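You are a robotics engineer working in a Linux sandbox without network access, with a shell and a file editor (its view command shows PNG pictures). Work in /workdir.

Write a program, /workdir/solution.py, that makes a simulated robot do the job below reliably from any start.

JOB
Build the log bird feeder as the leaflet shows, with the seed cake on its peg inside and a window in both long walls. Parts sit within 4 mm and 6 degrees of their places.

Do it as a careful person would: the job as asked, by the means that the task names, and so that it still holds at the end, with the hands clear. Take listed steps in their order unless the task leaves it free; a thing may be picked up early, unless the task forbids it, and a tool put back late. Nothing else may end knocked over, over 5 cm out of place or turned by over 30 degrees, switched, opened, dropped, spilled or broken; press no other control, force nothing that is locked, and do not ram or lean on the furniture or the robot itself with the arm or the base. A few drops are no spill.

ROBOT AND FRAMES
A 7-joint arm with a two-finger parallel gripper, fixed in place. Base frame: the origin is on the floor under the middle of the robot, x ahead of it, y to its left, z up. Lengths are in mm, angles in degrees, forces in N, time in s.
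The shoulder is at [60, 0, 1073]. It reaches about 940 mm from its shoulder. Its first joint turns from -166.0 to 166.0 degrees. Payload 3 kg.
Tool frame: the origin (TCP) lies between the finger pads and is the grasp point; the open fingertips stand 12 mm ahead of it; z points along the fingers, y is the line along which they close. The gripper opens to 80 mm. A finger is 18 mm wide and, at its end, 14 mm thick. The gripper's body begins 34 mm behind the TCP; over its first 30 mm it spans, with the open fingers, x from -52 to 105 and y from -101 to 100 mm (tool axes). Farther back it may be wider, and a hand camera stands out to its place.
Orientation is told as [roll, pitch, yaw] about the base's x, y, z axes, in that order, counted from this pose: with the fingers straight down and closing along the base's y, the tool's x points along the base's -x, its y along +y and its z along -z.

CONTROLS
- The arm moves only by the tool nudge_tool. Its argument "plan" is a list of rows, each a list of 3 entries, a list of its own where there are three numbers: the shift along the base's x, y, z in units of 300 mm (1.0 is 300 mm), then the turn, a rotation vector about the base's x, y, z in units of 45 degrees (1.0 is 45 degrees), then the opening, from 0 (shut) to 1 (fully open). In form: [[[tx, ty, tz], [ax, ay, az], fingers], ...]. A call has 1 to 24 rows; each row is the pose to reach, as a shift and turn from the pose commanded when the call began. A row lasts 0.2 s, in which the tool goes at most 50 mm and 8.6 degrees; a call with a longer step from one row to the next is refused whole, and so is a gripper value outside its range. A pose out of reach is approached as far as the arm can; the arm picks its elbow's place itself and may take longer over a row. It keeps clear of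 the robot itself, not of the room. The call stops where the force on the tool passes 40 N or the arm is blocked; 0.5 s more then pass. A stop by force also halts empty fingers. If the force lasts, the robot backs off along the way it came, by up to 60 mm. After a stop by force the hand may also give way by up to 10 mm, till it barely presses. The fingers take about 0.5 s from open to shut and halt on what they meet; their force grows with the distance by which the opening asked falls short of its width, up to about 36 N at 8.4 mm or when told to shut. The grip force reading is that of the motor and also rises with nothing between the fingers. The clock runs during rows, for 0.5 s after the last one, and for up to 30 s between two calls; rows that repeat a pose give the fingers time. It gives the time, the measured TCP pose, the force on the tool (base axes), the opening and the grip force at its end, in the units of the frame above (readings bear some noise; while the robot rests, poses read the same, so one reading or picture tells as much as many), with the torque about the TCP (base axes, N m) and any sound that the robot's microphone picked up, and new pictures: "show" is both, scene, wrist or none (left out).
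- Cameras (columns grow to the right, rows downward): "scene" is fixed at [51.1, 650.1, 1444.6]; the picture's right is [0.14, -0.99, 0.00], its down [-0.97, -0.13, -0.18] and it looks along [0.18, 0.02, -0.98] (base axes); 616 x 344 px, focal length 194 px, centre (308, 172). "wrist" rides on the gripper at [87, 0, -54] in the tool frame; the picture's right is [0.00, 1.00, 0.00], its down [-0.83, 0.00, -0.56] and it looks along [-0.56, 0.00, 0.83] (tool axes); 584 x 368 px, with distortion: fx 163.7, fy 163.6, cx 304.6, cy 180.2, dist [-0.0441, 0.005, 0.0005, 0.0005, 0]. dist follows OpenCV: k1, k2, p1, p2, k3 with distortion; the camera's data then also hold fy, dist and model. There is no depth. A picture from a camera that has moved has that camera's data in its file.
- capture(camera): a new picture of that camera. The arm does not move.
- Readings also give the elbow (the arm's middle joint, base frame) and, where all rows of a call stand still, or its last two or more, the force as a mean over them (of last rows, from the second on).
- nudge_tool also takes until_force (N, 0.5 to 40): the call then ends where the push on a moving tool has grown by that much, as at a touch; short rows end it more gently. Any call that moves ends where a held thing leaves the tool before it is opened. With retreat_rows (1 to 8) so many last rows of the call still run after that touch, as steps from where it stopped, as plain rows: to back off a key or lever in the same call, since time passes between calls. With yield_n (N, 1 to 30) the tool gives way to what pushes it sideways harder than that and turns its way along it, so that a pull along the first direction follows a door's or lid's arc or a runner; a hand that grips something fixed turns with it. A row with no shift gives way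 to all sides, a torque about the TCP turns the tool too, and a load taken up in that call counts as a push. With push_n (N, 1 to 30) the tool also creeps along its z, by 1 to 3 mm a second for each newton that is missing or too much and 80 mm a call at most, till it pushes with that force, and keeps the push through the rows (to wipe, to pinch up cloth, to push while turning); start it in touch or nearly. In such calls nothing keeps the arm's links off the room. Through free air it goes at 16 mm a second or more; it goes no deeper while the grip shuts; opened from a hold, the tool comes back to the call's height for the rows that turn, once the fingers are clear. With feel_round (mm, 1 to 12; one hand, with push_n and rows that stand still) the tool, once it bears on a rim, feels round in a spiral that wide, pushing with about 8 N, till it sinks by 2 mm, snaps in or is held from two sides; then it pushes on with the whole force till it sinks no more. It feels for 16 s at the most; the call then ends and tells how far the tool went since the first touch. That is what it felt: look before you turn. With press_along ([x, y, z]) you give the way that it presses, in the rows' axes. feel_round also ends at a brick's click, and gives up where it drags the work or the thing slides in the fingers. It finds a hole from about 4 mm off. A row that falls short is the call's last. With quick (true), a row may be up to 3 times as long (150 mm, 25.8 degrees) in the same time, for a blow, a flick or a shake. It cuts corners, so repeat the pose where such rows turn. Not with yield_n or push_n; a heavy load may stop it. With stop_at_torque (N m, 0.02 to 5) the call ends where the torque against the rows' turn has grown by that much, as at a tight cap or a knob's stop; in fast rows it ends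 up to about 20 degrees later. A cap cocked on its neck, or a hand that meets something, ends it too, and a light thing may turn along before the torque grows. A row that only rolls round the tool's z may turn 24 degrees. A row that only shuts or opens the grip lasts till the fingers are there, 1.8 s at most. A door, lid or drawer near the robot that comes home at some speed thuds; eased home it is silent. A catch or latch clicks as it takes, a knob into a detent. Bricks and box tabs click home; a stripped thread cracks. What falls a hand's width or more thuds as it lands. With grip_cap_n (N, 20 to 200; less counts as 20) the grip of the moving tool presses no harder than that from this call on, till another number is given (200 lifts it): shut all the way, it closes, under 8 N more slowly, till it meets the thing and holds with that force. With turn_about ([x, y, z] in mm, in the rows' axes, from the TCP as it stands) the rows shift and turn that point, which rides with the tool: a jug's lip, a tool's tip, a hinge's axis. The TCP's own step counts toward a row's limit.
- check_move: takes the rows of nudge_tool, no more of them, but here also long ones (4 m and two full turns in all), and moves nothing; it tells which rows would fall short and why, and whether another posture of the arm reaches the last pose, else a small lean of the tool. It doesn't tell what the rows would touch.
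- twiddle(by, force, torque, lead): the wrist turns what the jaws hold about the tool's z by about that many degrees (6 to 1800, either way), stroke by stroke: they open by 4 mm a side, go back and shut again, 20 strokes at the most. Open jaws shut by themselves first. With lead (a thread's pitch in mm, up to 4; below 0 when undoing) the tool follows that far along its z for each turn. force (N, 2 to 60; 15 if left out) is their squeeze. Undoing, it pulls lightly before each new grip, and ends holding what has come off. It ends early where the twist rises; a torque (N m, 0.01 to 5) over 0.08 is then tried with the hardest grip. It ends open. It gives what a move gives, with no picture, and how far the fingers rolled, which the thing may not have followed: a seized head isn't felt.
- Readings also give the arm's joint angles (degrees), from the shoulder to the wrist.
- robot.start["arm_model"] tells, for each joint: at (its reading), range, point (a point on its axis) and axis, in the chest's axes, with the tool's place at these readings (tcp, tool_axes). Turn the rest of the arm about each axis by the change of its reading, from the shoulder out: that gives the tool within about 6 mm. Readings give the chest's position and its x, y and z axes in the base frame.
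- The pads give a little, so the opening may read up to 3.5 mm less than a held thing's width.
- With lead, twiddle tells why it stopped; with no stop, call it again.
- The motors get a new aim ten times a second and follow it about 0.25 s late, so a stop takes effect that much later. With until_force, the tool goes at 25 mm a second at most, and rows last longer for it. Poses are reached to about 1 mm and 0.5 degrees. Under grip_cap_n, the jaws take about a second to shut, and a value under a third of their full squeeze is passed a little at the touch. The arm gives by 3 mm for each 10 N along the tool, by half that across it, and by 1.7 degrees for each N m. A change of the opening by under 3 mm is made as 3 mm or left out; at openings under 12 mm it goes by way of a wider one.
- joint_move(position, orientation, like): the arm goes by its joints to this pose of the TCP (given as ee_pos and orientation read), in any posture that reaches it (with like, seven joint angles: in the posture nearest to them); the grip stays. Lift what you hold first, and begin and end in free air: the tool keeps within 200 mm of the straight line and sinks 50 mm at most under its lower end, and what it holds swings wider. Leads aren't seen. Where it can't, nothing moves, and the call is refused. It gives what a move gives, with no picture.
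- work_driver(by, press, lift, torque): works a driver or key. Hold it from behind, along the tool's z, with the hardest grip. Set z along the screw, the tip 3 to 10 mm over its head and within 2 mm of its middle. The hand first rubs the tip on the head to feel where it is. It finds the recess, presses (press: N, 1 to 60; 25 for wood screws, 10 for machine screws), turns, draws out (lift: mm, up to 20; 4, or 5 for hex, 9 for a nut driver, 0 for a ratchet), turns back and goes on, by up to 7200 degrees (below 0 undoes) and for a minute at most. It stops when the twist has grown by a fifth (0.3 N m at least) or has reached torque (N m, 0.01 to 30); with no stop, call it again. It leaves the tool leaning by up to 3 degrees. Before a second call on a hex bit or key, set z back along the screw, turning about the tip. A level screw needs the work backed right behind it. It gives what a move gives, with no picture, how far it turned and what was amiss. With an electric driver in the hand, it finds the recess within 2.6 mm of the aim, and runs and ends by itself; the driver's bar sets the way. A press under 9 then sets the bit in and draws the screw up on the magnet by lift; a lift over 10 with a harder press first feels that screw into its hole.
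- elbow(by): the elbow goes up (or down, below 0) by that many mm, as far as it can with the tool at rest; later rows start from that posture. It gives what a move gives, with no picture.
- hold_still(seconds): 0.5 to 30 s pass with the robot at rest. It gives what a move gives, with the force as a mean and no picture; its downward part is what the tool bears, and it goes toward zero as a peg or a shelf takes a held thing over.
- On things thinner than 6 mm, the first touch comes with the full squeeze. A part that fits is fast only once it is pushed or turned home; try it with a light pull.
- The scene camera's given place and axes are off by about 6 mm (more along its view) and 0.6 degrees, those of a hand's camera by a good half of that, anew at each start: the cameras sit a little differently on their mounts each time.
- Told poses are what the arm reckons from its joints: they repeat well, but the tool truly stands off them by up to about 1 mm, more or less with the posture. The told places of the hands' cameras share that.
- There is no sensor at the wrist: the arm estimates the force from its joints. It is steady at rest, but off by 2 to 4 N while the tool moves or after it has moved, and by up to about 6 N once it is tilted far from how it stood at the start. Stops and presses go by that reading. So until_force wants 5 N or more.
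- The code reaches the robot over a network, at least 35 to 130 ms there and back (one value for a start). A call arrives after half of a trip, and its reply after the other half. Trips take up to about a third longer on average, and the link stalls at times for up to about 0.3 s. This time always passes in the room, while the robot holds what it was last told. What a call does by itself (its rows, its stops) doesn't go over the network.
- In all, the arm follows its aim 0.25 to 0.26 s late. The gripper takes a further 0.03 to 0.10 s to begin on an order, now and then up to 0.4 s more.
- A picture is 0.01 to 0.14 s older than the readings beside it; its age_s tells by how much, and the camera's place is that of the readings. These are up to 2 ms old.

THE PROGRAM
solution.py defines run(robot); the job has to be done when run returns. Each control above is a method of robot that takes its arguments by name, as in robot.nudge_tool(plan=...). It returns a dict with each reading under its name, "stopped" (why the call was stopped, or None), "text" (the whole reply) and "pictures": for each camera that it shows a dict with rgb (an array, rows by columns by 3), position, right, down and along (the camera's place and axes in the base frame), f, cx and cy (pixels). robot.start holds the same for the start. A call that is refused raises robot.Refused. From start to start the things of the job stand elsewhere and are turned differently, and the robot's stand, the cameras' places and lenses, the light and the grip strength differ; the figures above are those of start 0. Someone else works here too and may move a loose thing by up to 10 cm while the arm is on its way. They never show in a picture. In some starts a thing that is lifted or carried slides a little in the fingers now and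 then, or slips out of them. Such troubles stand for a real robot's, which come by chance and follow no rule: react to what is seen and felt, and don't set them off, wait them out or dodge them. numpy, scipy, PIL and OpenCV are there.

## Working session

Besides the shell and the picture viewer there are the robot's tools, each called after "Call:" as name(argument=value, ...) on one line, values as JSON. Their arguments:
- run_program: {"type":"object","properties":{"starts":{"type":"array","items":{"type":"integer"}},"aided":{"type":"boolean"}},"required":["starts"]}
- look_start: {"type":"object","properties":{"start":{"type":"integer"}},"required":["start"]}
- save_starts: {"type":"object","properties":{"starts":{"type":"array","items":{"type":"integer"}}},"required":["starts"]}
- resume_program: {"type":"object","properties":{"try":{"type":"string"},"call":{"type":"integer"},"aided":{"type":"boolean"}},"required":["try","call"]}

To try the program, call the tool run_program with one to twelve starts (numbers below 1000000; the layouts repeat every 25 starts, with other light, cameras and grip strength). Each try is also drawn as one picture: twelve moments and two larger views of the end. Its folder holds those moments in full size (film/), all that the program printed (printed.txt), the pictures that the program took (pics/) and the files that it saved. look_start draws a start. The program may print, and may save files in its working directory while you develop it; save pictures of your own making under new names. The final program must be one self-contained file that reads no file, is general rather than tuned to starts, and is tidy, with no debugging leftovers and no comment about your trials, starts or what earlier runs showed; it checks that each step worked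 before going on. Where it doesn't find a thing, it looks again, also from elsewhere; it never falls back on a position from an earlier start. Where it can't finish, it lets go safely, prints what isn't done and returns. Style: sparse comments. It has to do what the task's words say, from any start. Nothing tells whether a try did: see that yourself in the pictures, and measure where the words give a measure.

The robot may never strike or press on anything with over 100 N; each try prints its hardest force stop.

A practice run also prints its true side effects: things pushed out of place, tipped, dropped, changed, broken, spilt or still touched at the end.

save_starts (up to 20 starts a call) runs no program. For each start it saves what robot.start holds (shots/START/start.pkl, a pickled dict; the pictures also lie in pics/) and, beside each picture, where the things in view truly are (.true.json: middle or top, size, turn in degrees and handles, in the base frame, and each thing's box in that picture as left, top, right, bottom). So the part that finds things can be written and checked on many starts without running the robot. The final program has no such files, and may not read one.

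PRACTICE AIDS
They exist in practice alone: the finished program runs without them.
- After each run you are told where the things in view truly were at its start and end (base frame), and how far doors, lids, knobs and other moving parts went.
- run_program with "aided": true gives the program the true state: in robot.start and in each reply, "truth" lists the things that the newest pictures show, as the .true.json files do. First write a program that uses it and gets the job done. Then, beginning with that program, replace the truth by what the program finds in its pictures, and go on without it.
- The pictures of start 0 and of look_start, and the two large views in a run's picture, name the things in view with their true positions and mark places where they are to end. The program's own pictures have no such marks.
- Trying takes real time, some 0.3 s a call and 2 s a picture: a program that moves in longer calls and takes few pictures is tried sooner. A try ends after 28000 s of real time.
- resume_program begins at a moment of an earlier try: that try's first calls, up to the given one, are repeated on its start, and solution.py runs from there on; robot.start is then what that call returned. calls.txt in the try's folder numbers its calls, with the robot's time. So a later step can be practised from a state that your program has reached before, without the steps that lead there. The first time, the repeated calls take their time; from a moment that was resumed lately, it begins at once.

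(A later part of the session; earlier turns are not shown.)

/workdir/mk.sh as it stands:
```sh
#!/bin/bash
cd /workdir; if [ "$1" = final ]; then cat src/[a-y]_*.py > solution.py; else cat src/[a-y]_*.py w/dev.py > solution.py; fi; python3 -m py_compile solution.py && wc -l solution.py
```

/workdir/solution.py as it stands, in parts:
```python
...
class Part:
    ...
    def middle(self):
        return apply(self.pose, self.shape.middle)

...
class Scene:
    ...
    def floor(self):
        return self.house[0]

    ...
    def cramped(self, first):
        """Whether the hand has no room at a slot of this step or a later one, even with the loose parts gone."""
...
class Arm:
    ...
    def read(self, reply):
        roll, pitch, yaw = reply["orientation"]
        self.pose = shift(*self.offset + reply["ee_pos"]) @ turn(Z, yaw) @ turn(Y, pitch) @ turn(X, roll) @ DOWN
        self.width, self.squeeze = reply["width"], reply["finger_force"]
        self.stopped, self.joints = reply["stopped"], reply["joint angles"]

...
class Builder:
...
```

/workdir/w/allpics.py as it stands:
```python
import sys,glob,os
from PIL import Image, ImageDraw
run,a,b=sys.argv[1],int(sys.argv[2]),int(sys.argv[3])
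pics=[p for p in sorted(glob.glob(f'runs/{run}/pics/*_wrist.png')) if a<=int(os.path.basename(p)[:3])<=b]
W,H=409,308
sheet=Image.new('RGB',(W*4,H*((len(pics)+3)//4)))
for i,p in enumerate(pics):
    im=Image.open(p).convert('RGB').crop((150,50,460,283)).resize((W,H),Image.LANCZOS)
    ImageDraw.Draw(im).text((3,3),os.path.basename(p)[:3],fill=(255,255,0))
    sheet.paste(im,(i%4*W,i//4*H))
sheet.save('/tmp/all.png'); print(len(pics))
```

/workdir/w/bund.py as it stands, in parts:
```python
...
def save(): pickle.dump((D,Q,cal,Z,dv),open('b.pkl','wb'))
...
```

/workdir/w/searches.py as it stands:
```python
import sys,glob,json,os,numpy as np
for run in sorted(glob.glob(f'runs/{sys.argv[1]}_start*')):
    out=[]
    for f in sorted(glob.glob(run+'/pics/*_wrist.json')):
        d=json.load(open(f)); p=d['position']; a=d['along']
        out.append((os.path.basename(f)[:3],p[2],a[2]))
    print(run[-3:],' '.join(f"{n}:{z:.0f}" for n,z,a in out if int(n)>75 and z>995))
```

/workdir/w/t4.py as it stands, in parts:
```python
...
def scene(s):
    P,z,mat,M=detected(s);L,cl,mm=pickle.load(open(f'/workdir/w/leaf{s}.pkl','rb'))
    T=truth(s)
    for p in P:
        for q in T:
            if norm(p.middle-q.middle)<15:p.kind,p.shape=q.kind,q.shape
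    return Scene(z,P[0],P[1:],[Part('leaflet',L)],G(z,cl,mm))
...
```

View /tmp/sheet0.png

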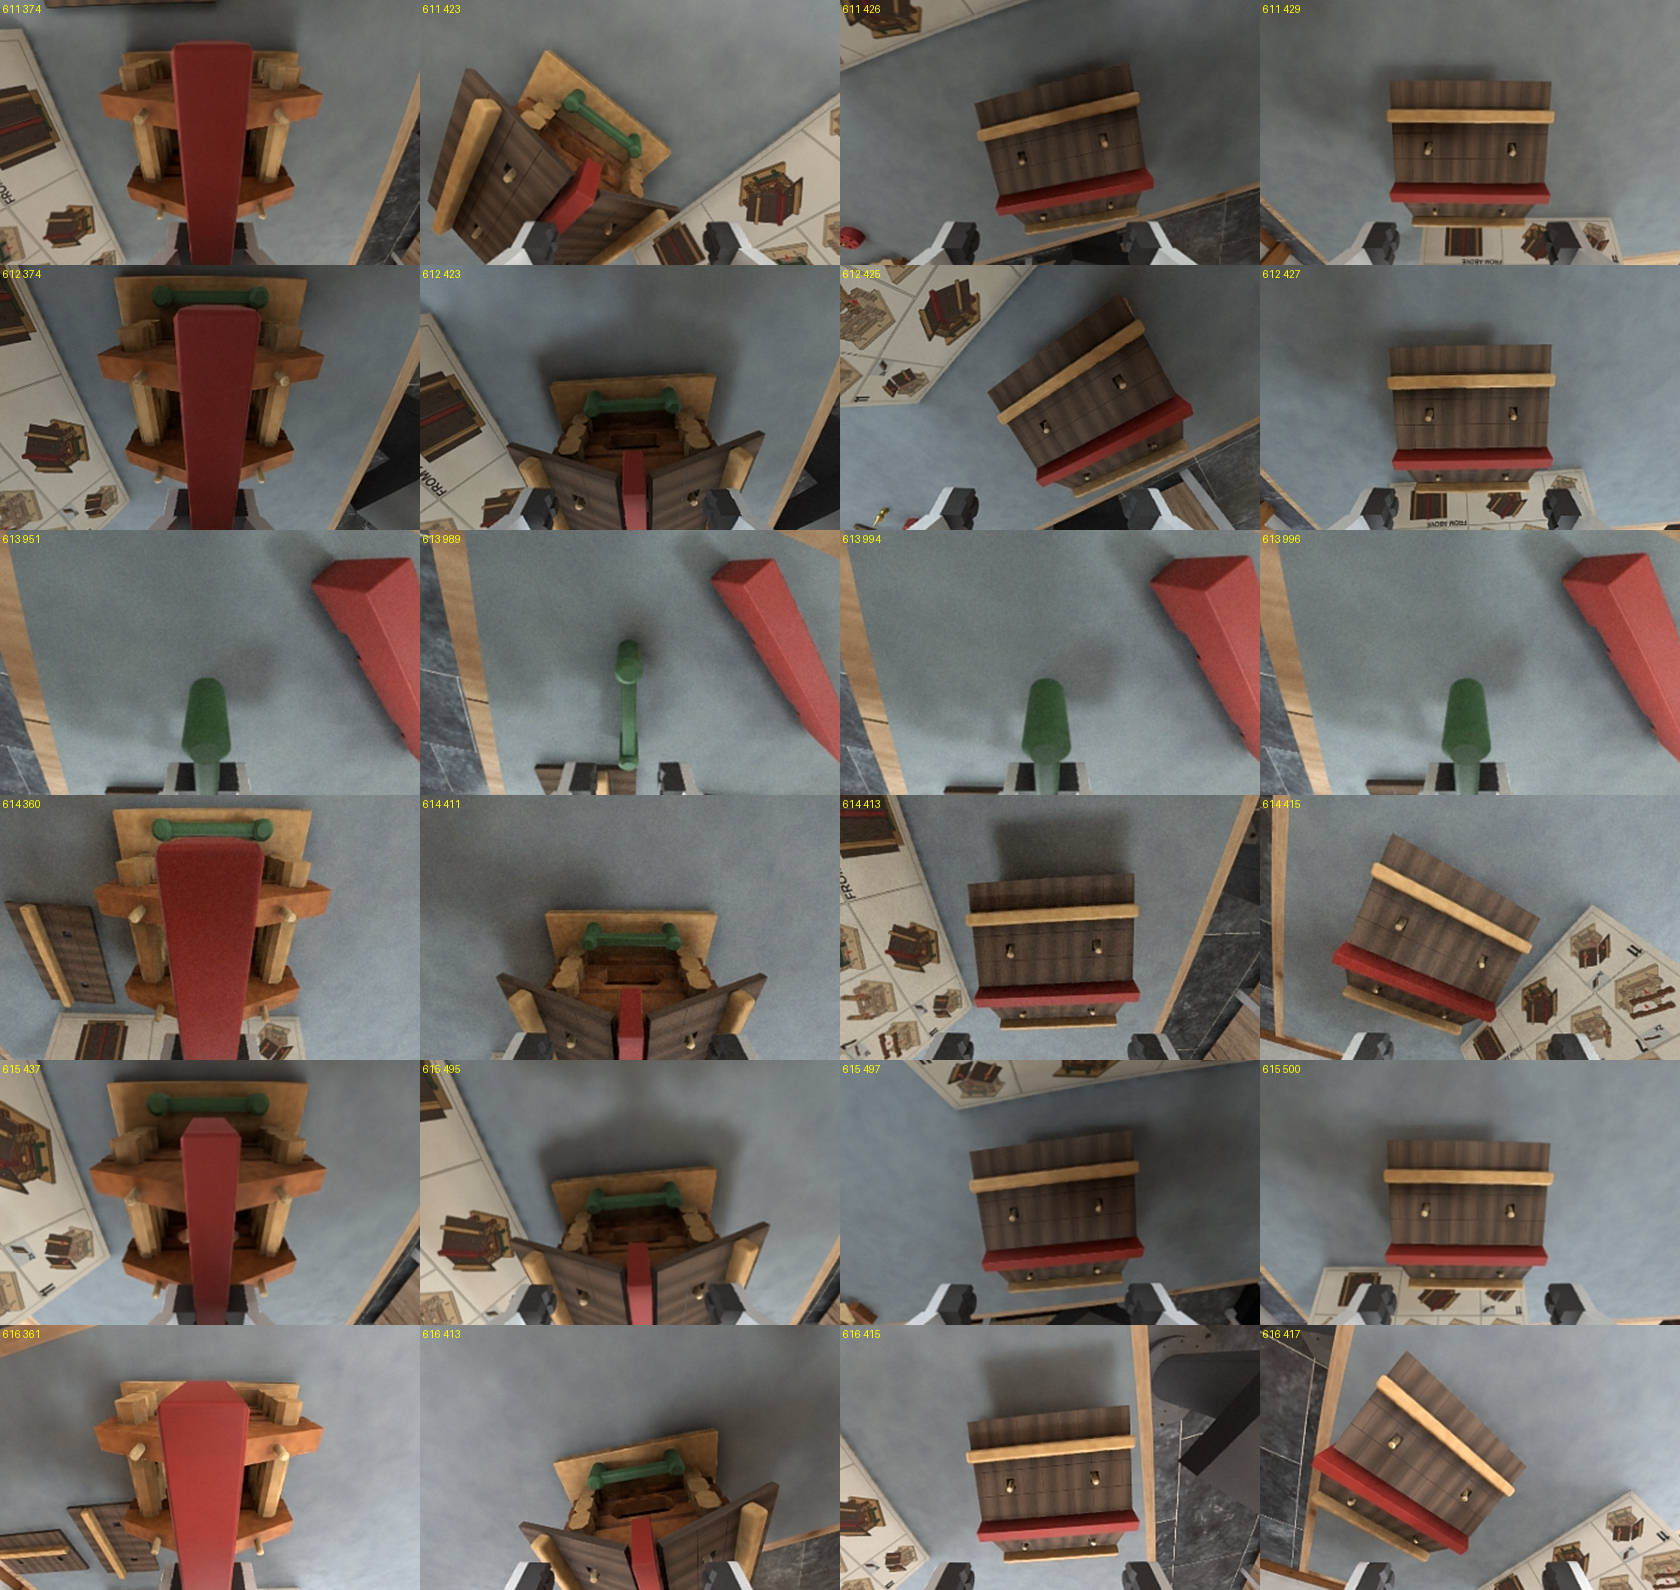

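View /tmp/sheet1.png

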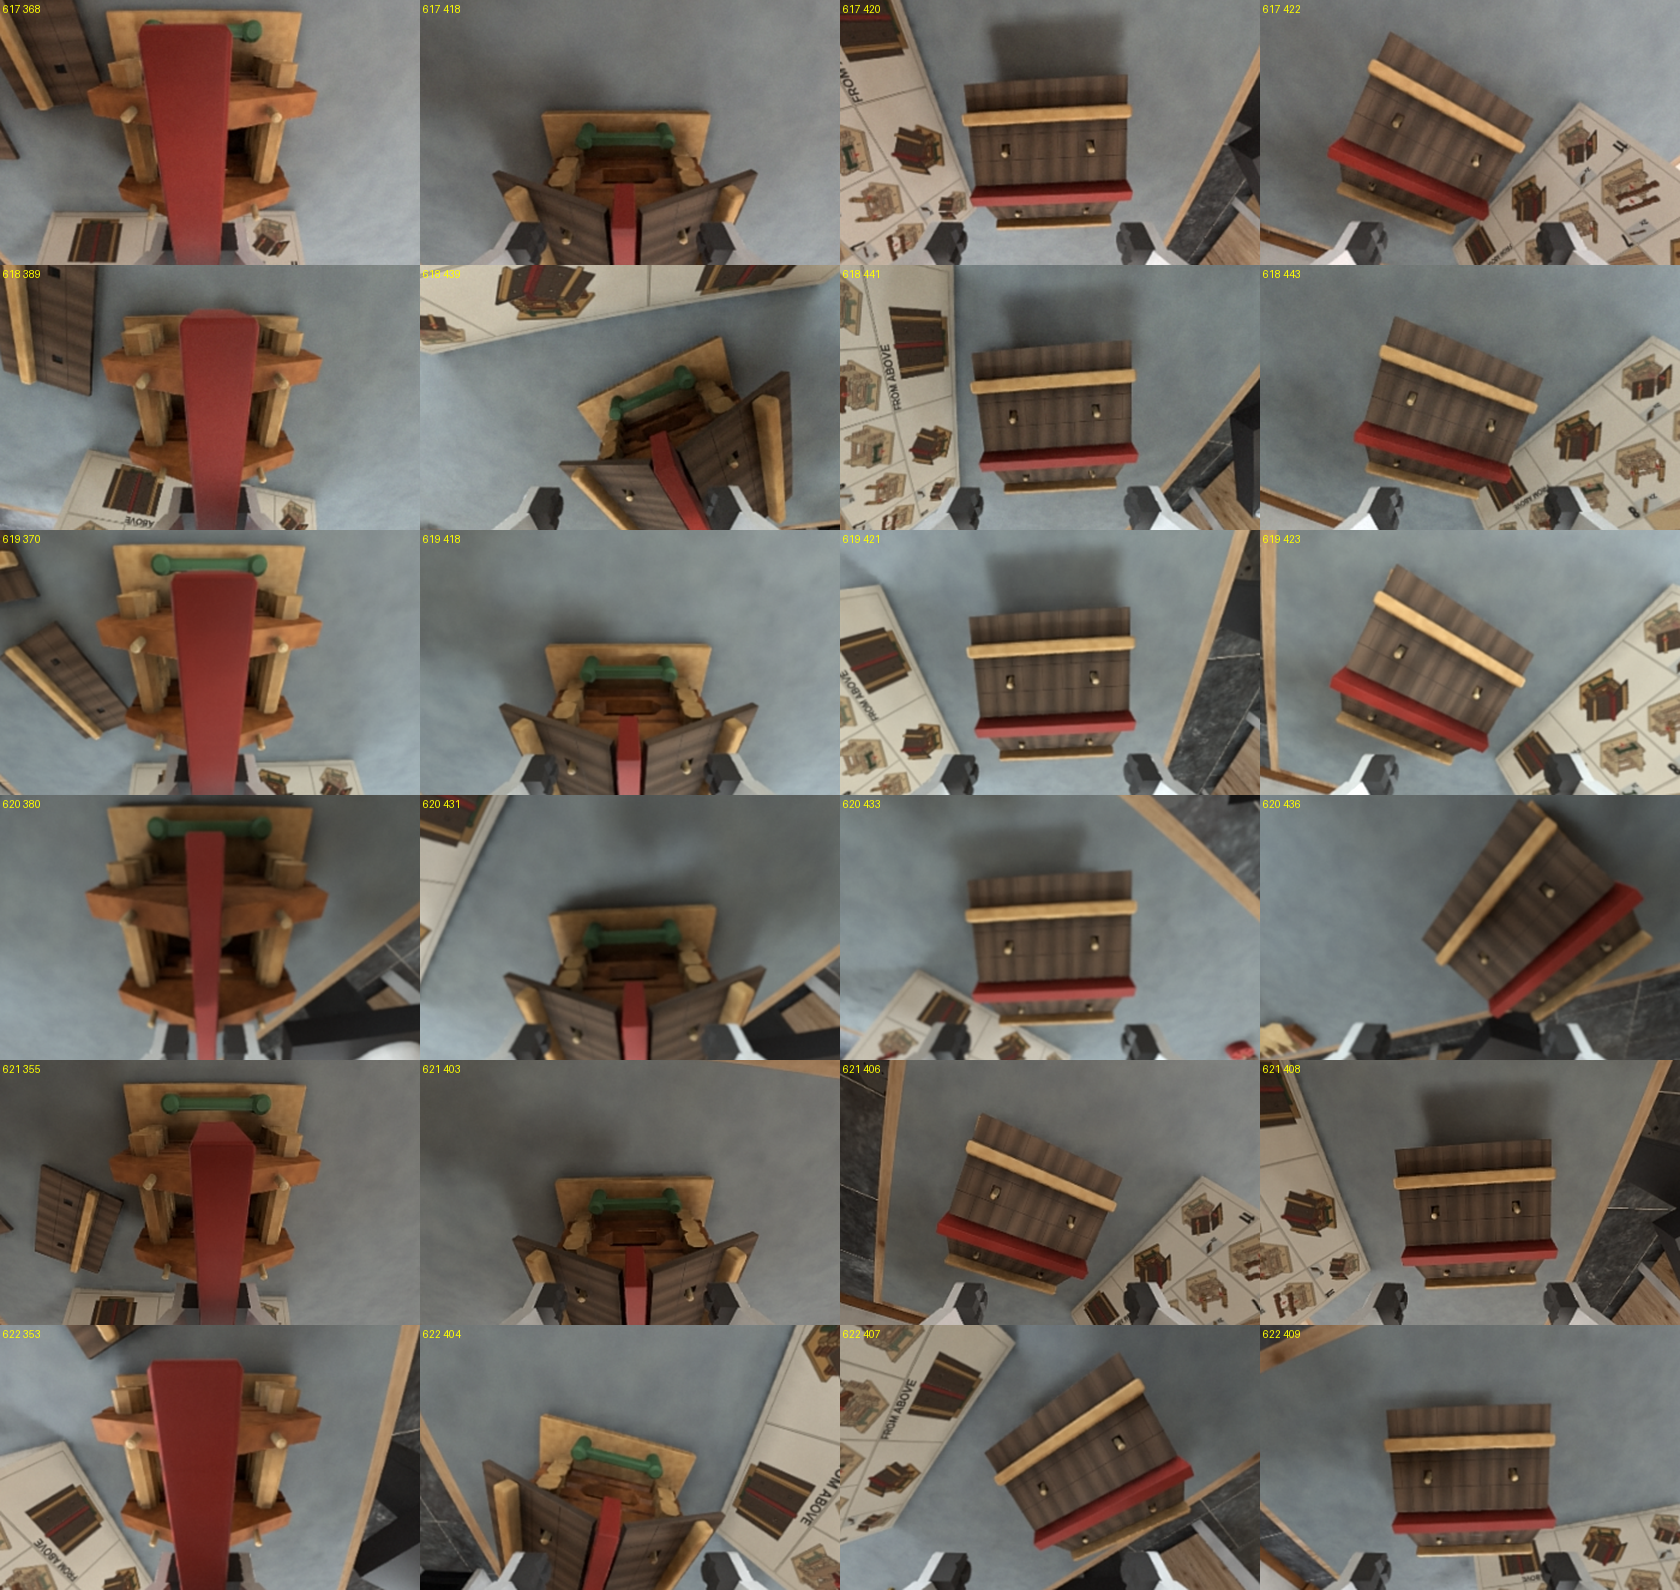

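```bash
cd /workdir; sed -i 's/_wrap(Builder, "draw_back", lambda b: \(.*\), lambda b, c, r: /_wrap(Builder, "draw", lambda b, *a: \1, lambda b, c, r, *a: /' w/hooks.py; sed -n 50p w/hooks.py; ./mk.sh final
```

```text
_wrap(Builder, "draw", lambda b, *a: (L("  DRAW BACK", b.site - b.scene.floor.middle), b.scene.floor.pose)[1], lambda b, c, r, *a: L("  DRAWN", V6(c, b.scene.floor.pose), b.site - b.scene.floor.middle))
2104 solution.py
```

```bash
cd /workdir; python3 - <<'E'
import ast,re,collections
s=open('solution.py').read(); t=ast.parse(s)
words=collections.Counter(re.findall(r'[A-Za-z_]\w*',s))
defs=set()
for n in ast.walk(t):
    if isinstance(n,(ast.FunctionDef,ast.ClassDef)): defs.add(n.name)
    if isinstance(n,(ast.Import,ast.ImportFrom)): defs|={(a.asname or a.name) for a in n.names}
    if isinstance(n,ast.Name) and isinstance(n.ctx,ast.Store): defs.add(n.id)
    if isinstance(n,ast.Attribute) and isinstance(n.ctx,ast.Store): defs.add(n.attr)
print('once',[d for d in defs if words[d]==1])
for f in ast.walk(t):
    if isinstance(f,ast.FunctionDef):
        st={n.id for n in ast.walk(f) if isinstance(n,ast.Name) and isinstance(n.ctx,ast.Store)}|{a.arg for a in f.args.args}
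        ld={n.id for n in ast.walk(f) if isinstance(n,ast.Name) and isinstance(n.ctx,ast.Load)}
        if st-ld-{'_','self'}: print(f.name,st-ld-{'_','self'})
print(max(map(len,s.splitlines())))
E
grep -n "open(\|print(\|pickle\|truth\|sleep" solution.py; grep -n "#" solution.py | grep -v "# ----"; sed -n '/^class Arm/,/^# -----/p' solution.py
```

```text
once []
147
2100:        print("The bird feeder is built.")
2103:        print(f"Stopped: {reason}. Not built in: {', '.join(left) or 'nothing'}.")
211:# Each part has x along its length and its origin under its middle; the floor's is under the cake's peg.
460:# Hue and its tolerance, then the ranges of saturation and of brightness, all relative to the table's mat.
466:HOUSE, FOUND, LIKELY, SURE = 0.2, 0.3, 0.4, 0.55  # the least evidence for the house, and grades of it for a part
960:# Each step has a kind, its places on the floor and the step that it rests on.
966:# How wide each kind is in the fingers, how far from its middle it rests, how deep its seat is, and how high it may read when home.
974:# The peg or post by which a part is turned up from its side: where and at what angle it is pinched, and its width.
1020:UPRIGHT = 0.55  # the least downward share of the fingers' direction
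1090:        rest = turn(Z, 90) @ rest  # on its rim, too, it is taken across its width
1464:SWEEP = (-75, 110)  # farther round, the robot's body is in the arm's way
1465:# How far a part may sink, tip, swivel and shift lengthwise in the fingers.
1469:SOFT_GRIP = (56, 50.2, 47.0)  # openings that ease the fingers onto the cake, to about 2 N
1954:        # A roof half hides the house from the camera, unless the hand stands back.
class Arm:
    """Keeps track of the commanded pose; poses are those that the hand camera's place implies."""

    def __init__(self, robot):
        self.robot, self.mount, self.offset, self.opening = robot, np.eye(4), np.zeros(3), 80.0
        self.read(robot.start)
        self.aim = self.pose.copy()

    def read(self, reply):
        roll, pitch, yaw = reply["orientation"]
        self.pose = shift(*self.offset + reply["ee_pos"]) @ turn(Z, yaw) @ turn(Y, pitch) @ turn(X, roll) @ DOWN
        self.width, self.squeeze = reply["width"], reply["finger_force"]
        self.stopped, self.joints = reply["stopped"], reply["joint angles"]

    def run(self, poses, **options):
        """One call through these poses; False if it was stopped or fell short."""
        plan = [[(step / 300).tolist(), (rotvec / 45).tolist(), self.opening / 80]
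                for step, rotvec in (gap(self.aim, pose) for pose in poses)]
        self.read(self.robot.nudge_tool(plan=plan, **options))
        line, swing = gap(self.aim, poses[-1])
        miss, tilt = gap(poses[-1], self.pose)
        arrived = not self.stopped and norm(miss) < 5 and norm(tilt) < 3
        if self.stopped and "until_force" in options and norm(line) > 0.5:
            share = np.clip(1 + miss @ line / (line @ line), 0, 1)
            self.aim = moved(self.aim, share * line, share * swing)
        else:
            self.aim = poses[-1] if arrived else self.pose.copy()
        return arrived

    def move(self, *goals, pace=45.0, **options):
        poses = []
        for start, goal in zip((self.aim,) + goals, goals):
            step, rotvec = gap(start, goal)
            count = int(rows_between(start, goal, pace)) + 1
            poses += [moved(start, step * k / count, rotvec * k / count) for k in range(1, count + 1)]
        return all(self.run(poses[k:k + 24], **options) for k in range(0, len(poses), 24))

    def rise(self, height, **options):
        return self.move(moved(self.aim, height * Z), **options)

    def straighten(self):
        """Brings the elbow back on top, high over the table; a wrist that has flipped over is first bent outward."""
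        radius, azimuth, _, yaw = polar(self.aim)[:4]
        flipped = abs(self.joints[4]) > 100 and self.joints[5] < 0
        self.move(moved(self.aim, (OVERVIEW - self.aim[2, 3]) * Z, -50 * flipped * turn(Z, azimuth)[:3, 1]))
        goal = from_polar(np.clip(radius, 400, 750), azimuth, OVERVIEW, np.clip(yaw, -90, 180))
        angles = Rotation.from_matrix((goal @ DOWN)[:3, :3]).as_euler("xyz", degrees=True)
        with contextlib.suppress(self.robot.Refused):
            self.read(self.robot.joint_move(position=(goal[:3, 3] - self.offset).tolist(), orientation=angles.tolist(),
                                            like=upright_posture(goal)))
            self.aim = goal if rows_between(goal, self.pose, 5) < 1 and not self.stopped else self.pose.copy()

    def grip(self, opening):
        self.opening = min(opening, 80.0)
        if not self.run([self.aim] * 3):
            self.run([self.aim] * 2)

    def look(self):
        view = View(self.robot.capture(camera="wrist")["pictures"]["wrist"], self.pose, self.width, self.mount)
        change = view.tool[:3, 3] - self.pose[:3, 3]
        self.offset, self.aim, self.pose = self.offset + change, moved(self.aim, change), view.tool
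        return view


# ---------------------------------------------------------------- the job
```

Call:
run_program(starts=[613,563])

```text
start 613: the program ran to its end; ended at 602 s after 375 calls; force stops 0; side effects: none; picture: runs/070_start613/film.png
truly, at the start (base frame, mm): feeder floor middle [547.0, 389.0, 758.0], turned 135.0 degrees; seed cake middle [482.0, 245.0, 752.0], turned -165.0 degrees; short log middle [28.0, 625.0, 752.0], turned 36.0 degrees; short log middle [79.0, 530.0, 752.0], turned 17.0 degrees; window log middle [201.0, 772.0, 752.0], turned -154.0 degrees; window log middle [224.0, 664.0, 752.0], turned 27.0 degrees; short log middle [347.0, 193.0, 752.0], turned -23.0 degrees; short log middle [200.0, 438.0, 752.0], turned 34.0 degrees; window log middle [226.0, 559.0, 752.0], turned 46.0 degrees; window log middle [311.0, 572.0, 752.0], turned 56.0 degrees; short log middle [247.0, 408.0, 752.0], turned 49.0 degrees; short log middle [272.0, 371.0, 752.0], turned 45.0 degrees; gable middle [378.0, 522.0, 764.0], turned 62.0 degrees; roof half middle [679.0, 277.0, 750.0], turned -43.0 degrees; gable middle [360.0, 382.0, 764.0], turned 50.0 degrees; roof half middle [773.0, 152.0, 750.0], turned 150.0 degrees
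truly, at the end (base frame, mm): feeder floor middle [548.0, 390.0, 758.0], turned 135.0 degrees; gable middle [568.0, 411.0, 842.0], turned 136.0 degrees; roof half middle [582.0, 336.0, 854.0], turned -45.0 degrees; gable middle [507.0, 348.0, 842.0], turned 135.0 degrees; roof half middle [494.0, 423.0, 854.0], turned 135.0 degrees; ridge beam middle [538.0, 380.0, 866.0], turned -134.0 degrees; leaflet middle [627.0, 645.0, 873.0], turned -41.0 degrees
The bird feeder is built.

start 563: the program ran to its end; ended at 631 s after 417 calls; force stops 0; side effects: none; picture: runs/070_start563/film.png
truly, at the start (base frame, mm): feeder floor middle [547.0, 389.0, 758.0], turned 135.0 degrees; seed cake middle [482.0, 245.0, 752.0], turned -165.0 degrees; short log middle [28.0, 625.0, 752.0], turned 36.0 degrees; short log middle [79.0, 530.0, 752.0], turned 17.0 degrees; window log middle [201.0, 772.0, 752.0], turned -154.0 degrees; window log middle [224.0, 664.0, 752.0], turned 27.0 degrees; short log middle [347.0, 193.0, 752.0], turned -23.0 degrees; short log middle [200.0, 438.0, 752.0], turned 34.0 degrees; window log middle [226.0, 559.0, 752.0], turned 46.0 degrees; window log middle [311.0, 572.0, 752.0], turned 56.0 degrees; short log middle [247.0, 408.0, 752.0], turned 49.0 degrees; short log middle [272.0, 371.0, 752.0], turned 45.0 degrees; gable middle [378.0, 522.0, 764.0], turned 62.0 degrees; roof half middle [679.0, 277.0, 750.0], turned -43.0 degrees; gable middle [360.0, 382.0, 764.0], turned 50.0 degrees; roof half middle [773.0, 152.0, 750.0], turned 150.0 degrees
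truly, at the end (base frame, mm): feeder floor middle [512.0, 347.0, 758.0], turned 135.0 degrees; gable middle [470.0, 306.0, 842.0], turned 135.0 degrees; roof half middle [545.0, 292.0, 854.0], turned -45.0 degrees; gable middle [533.0, 368.0, 842.0], turned 135.0 degrees; roof half middle [458.0, 380.0, 854.0], turned 135.0 degrees; ridge beam middle [501.0, 336.0, 866.0], turned -135.0 degrees; leaflet middle [627.0, 645.0, 873.0], turned -41.0 degrees
The bird feeder is built.
```

```bash
cd /workdir; cmp solution.py runs/070_start563/solution.py && echo same; cp solution.py bak/solution_070.py; cp -r src bak/src_ctx17b; grep -n "DRAW\|=== STEP" runs/05[678]_start563/log.txt | head -50; python3 - <<'E'
import glob,os
from PIL import Image, ImageDraw
fs=sorted(glob.glob('runs/070_start563/film/*'))
print(fs)
E
python3 w/searches.py 070
```

```text
same
runs/056_start563/log.txt:3:  57  107  298 === STEP 0 cake
runs/056_start563/log.txt:29: 101  179  399 === STEP 1 short log
runs/056_start563/log.txt:58: 137  232  460 === STEP 2 notch-up log
runs/056_start563/log.txt:89: 173  287  530 === STEP 3 short log
runs/056_start563/log.txt:122: 212  341  593 === STEP 4 notch-down log
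runs/056_start563/log.txt:153: 248  394  659 === STEP 5 short log
runs/056_start563/log.txt:191: 295  472  751 === STEP 6 perch
runs/057_start563/log.txt:1: 295  472  481 === STEP 6 perch
runs/057_start563/log.txt:2: 295  472  482   DRAW BACK [-38.39 -17.81   0.02]
runs/057_start563/log.txt:15: 310  520  548   DRAWN [15.93 35.01  0.23  0.    0.    1.08] [-2.27 -4.25 -0.22]
runs/057_start563/log.txt:30: 328  550  596 === STEP 7 gable
runs/057_start563/log.txt:65: 368  610  713 === STEP 8 ridge
runs/057_start563/log.txt:80: 386  641  772 === STEP 9 roof half
runs/057_start563/log.txt:109: 420  695  865 === STEP 10 end
runs/058_start563/log.txt:1: 101  179  160 === STEP 1 short log
runs/058_start563/log.txt:2: 101  179  173   DRAW BACK [-37.74 -15.66   0.29]
runs/058_start563/log.txt:11: 114  219  217   DRAWN [15.9  36.01 -0.23 -0.   -0.   -0.3 ] [-1.35 -0.74  0.52]
runs/058_start563/log.txt:42: 153  276  306 === STEP 10 end
['runs/070_start563/film/00_0s.png', 'runs/070_start563/film/01_32s.png', 'runs/070_start563/film/02_53s.png', 'runs/070_start563/film/03_122s.png', 'runs/070_start563/film/04_153s.png', 'runs/070_start563/film/05_193s.png', 'runs/070_start563/film/06_226s.png', 'runs/070_start563/film/07_285s.png', 'runs/070_start563/film/08_355s.png', 'runs/070_start563/film/09_442s.png', 'runs/070_start563/film/10_521s.png', 'runs/070_start563/film/11_631s.png']
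563 079:1012 104:1043 107:1042 454:1036 456:1036
613 410:1038 412:1038
```

View /workdir/runs/070_start563/film.png

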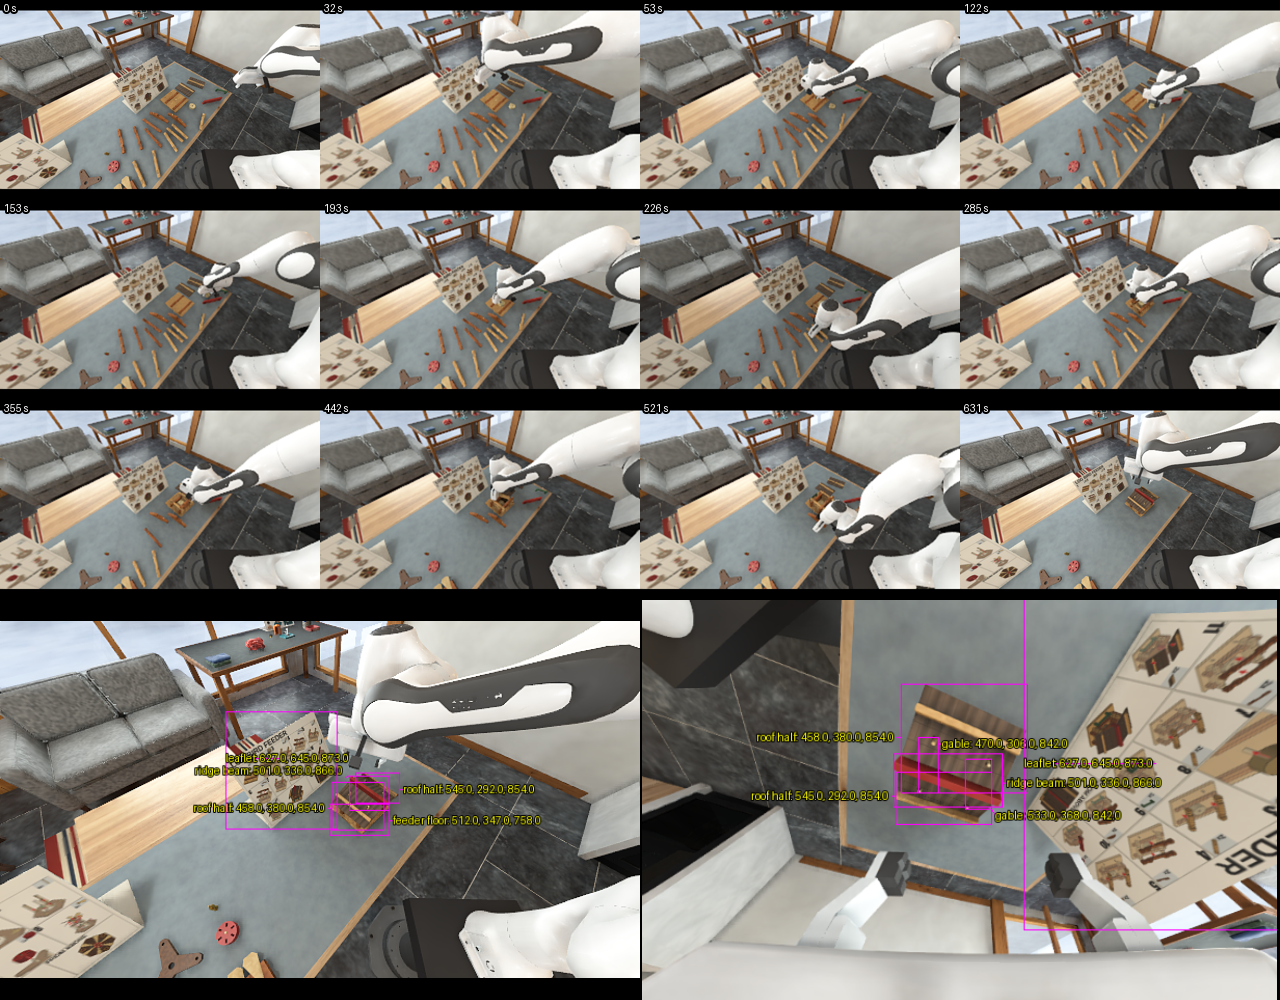

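```bash
cd /workdir; python3 w/allpics.py 070_start563 66 125; cp /tmp/all.png /tmp/all563.png; python3 w/allpics.py 070_start613 28 100; cp /tmp/all.png /tmp/all613.png; python3 - <<'E'
from PIL import Image
for n in ('563','613'):
    im=Image.open(f'/tmp/all{n}.png'); im.resize((im.width*3//4,im.height*3//4),Image.LANCZOS).save(f'/tmp/all{n}.png')
E
```

```text
15
25
```

View /tmp/all563.png

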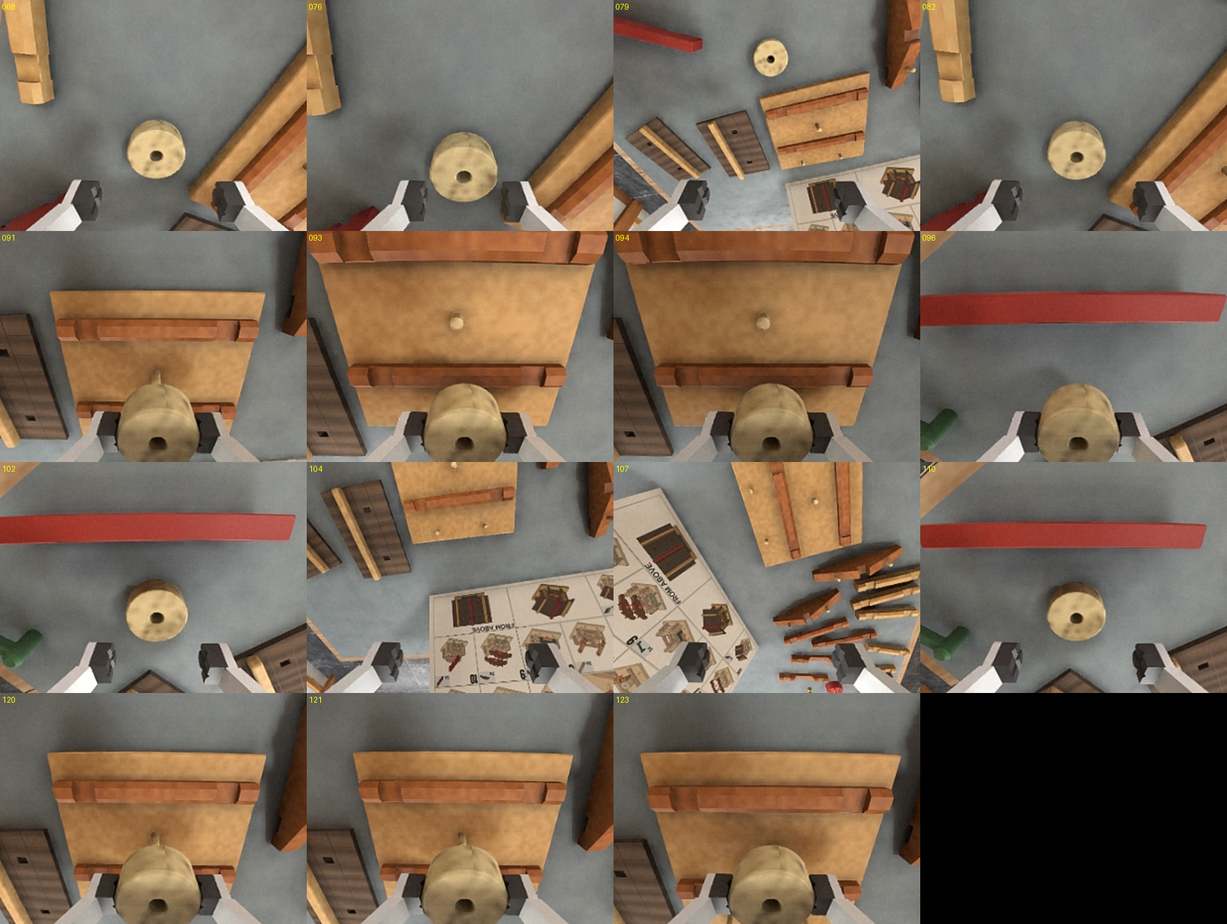

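View /tmp/all613.png

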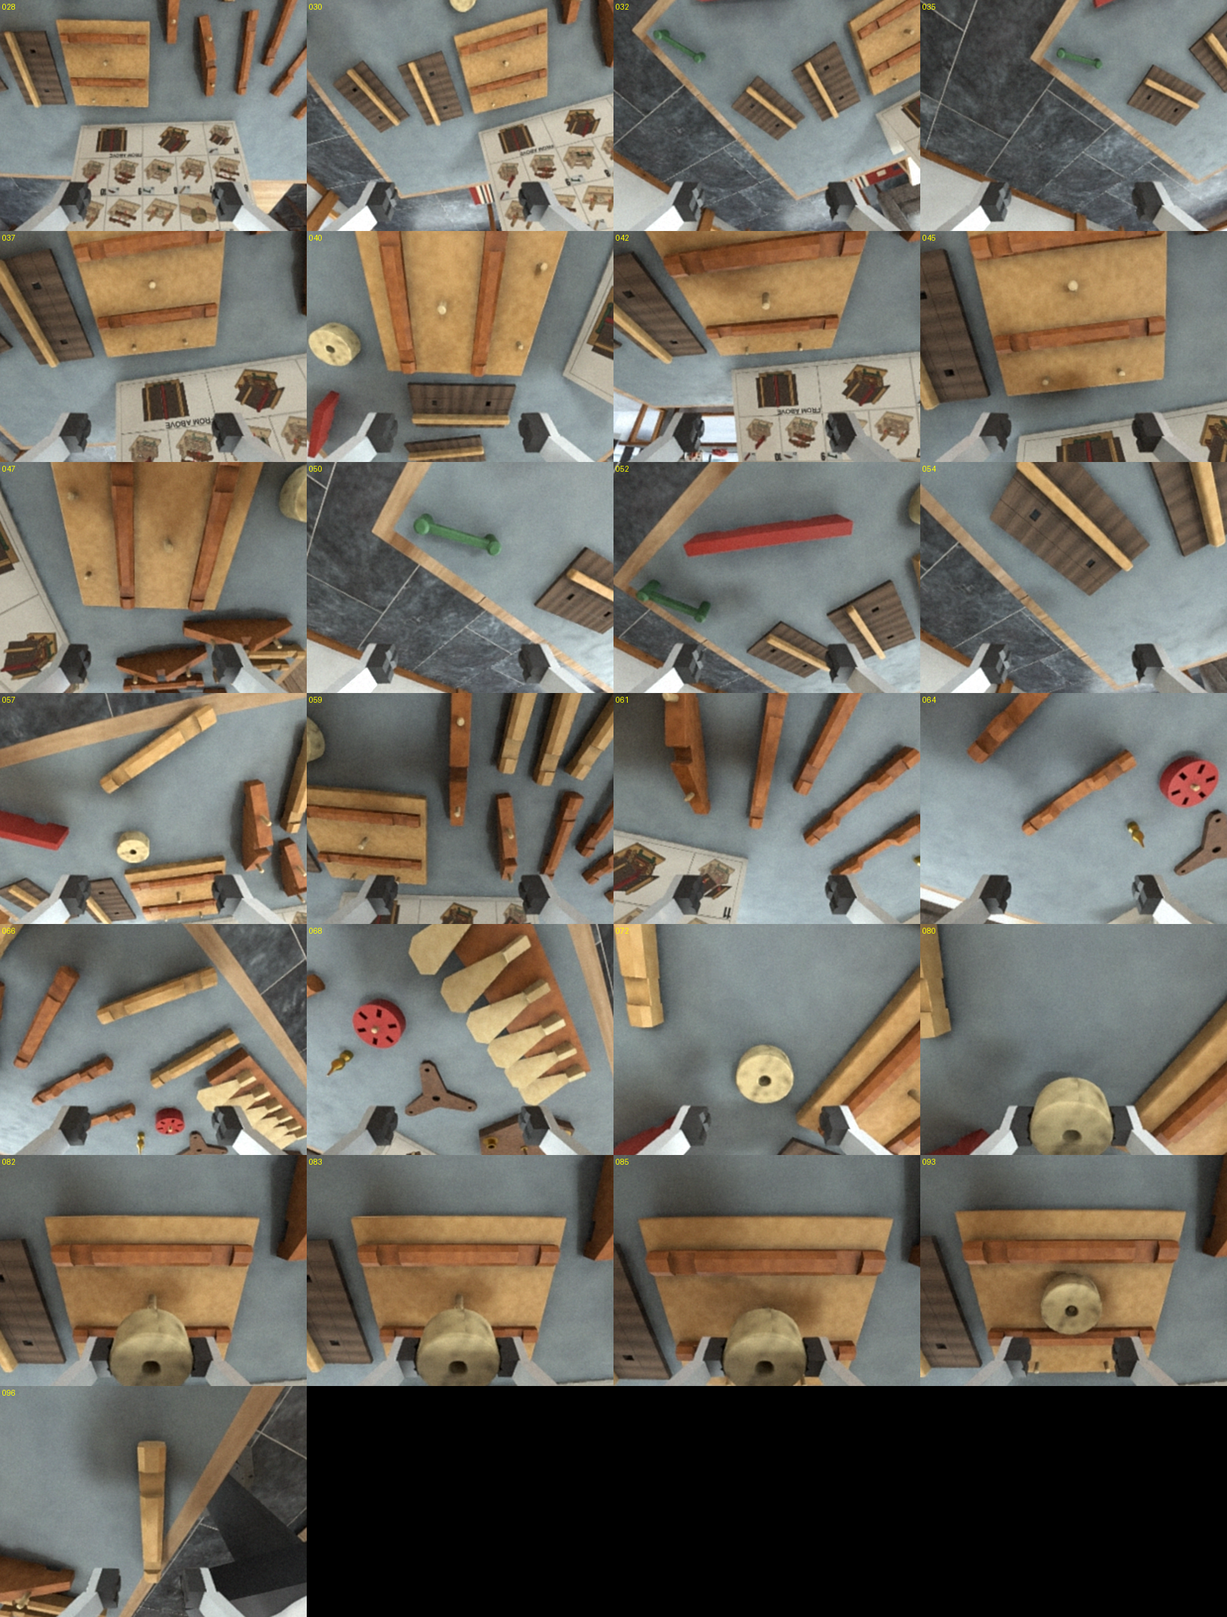

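```bash
cd /workdir; sed -n 44,62p runs/069_start613/calls.txt | tr '\n' ';'; cat >> solution.py <<'E'


_draw, _left = Builder.draw, Builder.unfinished
def _logged(b, grasp, slide):
    before = b.scene.floor.middle
    _draw(b, grasp, slide)
    print("draw", before.round(1), "slide", slide.round(1), "->", b.scene.floor.middle.round(1), "cramped", b.scene.cramped(0))
Builder.draw = _logged
Builder.unfinished = lambda b: {k: n for k, n in _left(b).items() if k <= 0}
E
python3 -m py_compile solution.py
```

```text
44 71.3 s nudge_tool;45 71.4 s capture;46 73.2 s nudge_tool;47 73.3 s capture;48 76.7 s nudge_tool;49 76.8 s capture;50 105.0 s nudge_tool;51 105.0 s capture;52 106.8 s nudge_tool;53 106.8 s capture;54 109.4 s nudge_tool;55 109.5 s capture;56 113.1 s nudge_tool;57 113.4 s capture;58 115.2 s nudge_tool;59 115.2 s capture;60 117.1 s nudge_tool;61 117.2 s capture;62 119.2 s nudge_tool;
```

Call:
resume_program(try="069_start613", call=50)

```text
start 613: the program ran to its end; ended at 298 s after 91 calls; force stops 0; side effects: none; picture: runs/071_start613/film.png
truly, at the start (base frame, mm): feeder floor middle [547.0, 389.0, 758.0], turned 135.0 degrees; seed cake middle [482.0, 245.0, 752.0], turned -165.0 degrees; short log middle [28.0, 625.0, 752.0], turned 36.0 degrees; short log middle [79.0, 530.0, 752.0], turned 17.0 degrees; window log middle [201.0, 772.0, 752.0], turned -154.0 degrees; window log middle [224.0, 664.0, 752.0], turned 27.0 degrees; short log middle [347.0, 193.0, 752.0], turned -23.0 degrees; short log middle [200.0, 438.0, 752.0], turned 34.0 degrees; window log middle [226.0, 559.0, 752.0], turned 46.0 degrees; window log middle [311.0, 572.0, 752.0], turned 56.0 degrees; short log middle [247.0, 408.0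, 752.0], turned 49.0 degrees; short log middle [272.0, 371.0, 752.0], turned 45.0 degrees; gable middle [378.0, 522.0, 764.0], turned 62.0 degrees; roof half middle [679.0, 277.0, 750.0], turned -43.0 degrees; gable middle [360.0, 382.0, 764.0], turned 50.0 degrees; roof half middle [773.0, 152.0, 750.0], turned 150.0 degrees
truly, at the end (base frame, mm): feeder floor middle [559.0, 396.0, 758.0], turned 136.0 degrees; seed cake middle [548.0, 386.0, 768.0], turned -107.0 degrees; short log middle [28.0, 625.0, 752.0], turned 36.0 degrees; short log middle [79.0, 530.0, 752.0], turned 17.0 degrees; window log middle [201.0, 772.0, 752.0], turned -154.0 degrees; window log middle [224.0, 664.0, 752.0], turned 27.0 degrees; short log middle [347.0, 193.0, 752.0], turned -23.0 degrees; short log middle [200.0, 438.0, 752.0], turned 34.0 degrees; window log middle [226.0, 559.0, 752.0], turned 46.0 degrees; window log middle [311.0, 572.0, 752.0], turned 56.0 degrees; short log middle [247.0, 408.0, 752.0], turned 49.0 degrees; short log middle [272.0, 371.0, 752.0], turned 45.0 degrees; gable middle [378.0, 522.0, 764.0], turned 62.0 degrees; roof half middle [679.0, 277.0, 750.0], turned -43.0 degrees; gable middle [360.0, 382.0, 764.0], turned 50.0 degrees; roof half middle [773.0, 152.0, 750.0], turned 150.0 degrees
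draw [577.5 396.2 757.2] slide [-17.    0.7   0. ] -> [560.1 396.3 756.8] cramped False
The bird feeder is built.
```

```bash
cd /workdir; ./mk.sh final; cmp solution.py bak/solution_070.py && echo identical; tail -12 solution.py
```

```text
2104 solution.py
identical


def run(robot):
    builder = Builder(robot)
    try:
        builder.survey()
        builder.build()
        print("The bird feeder is built.")
    except Exception as reason:
        left = [f"{count} x {STEPS[step][0]}" for step, count in builder.unfinished().items()]
        print(f"Stopped: {reason}. Not built in: {', '.join(left) or 'nothing'}.")
    builder.withdraw()
```

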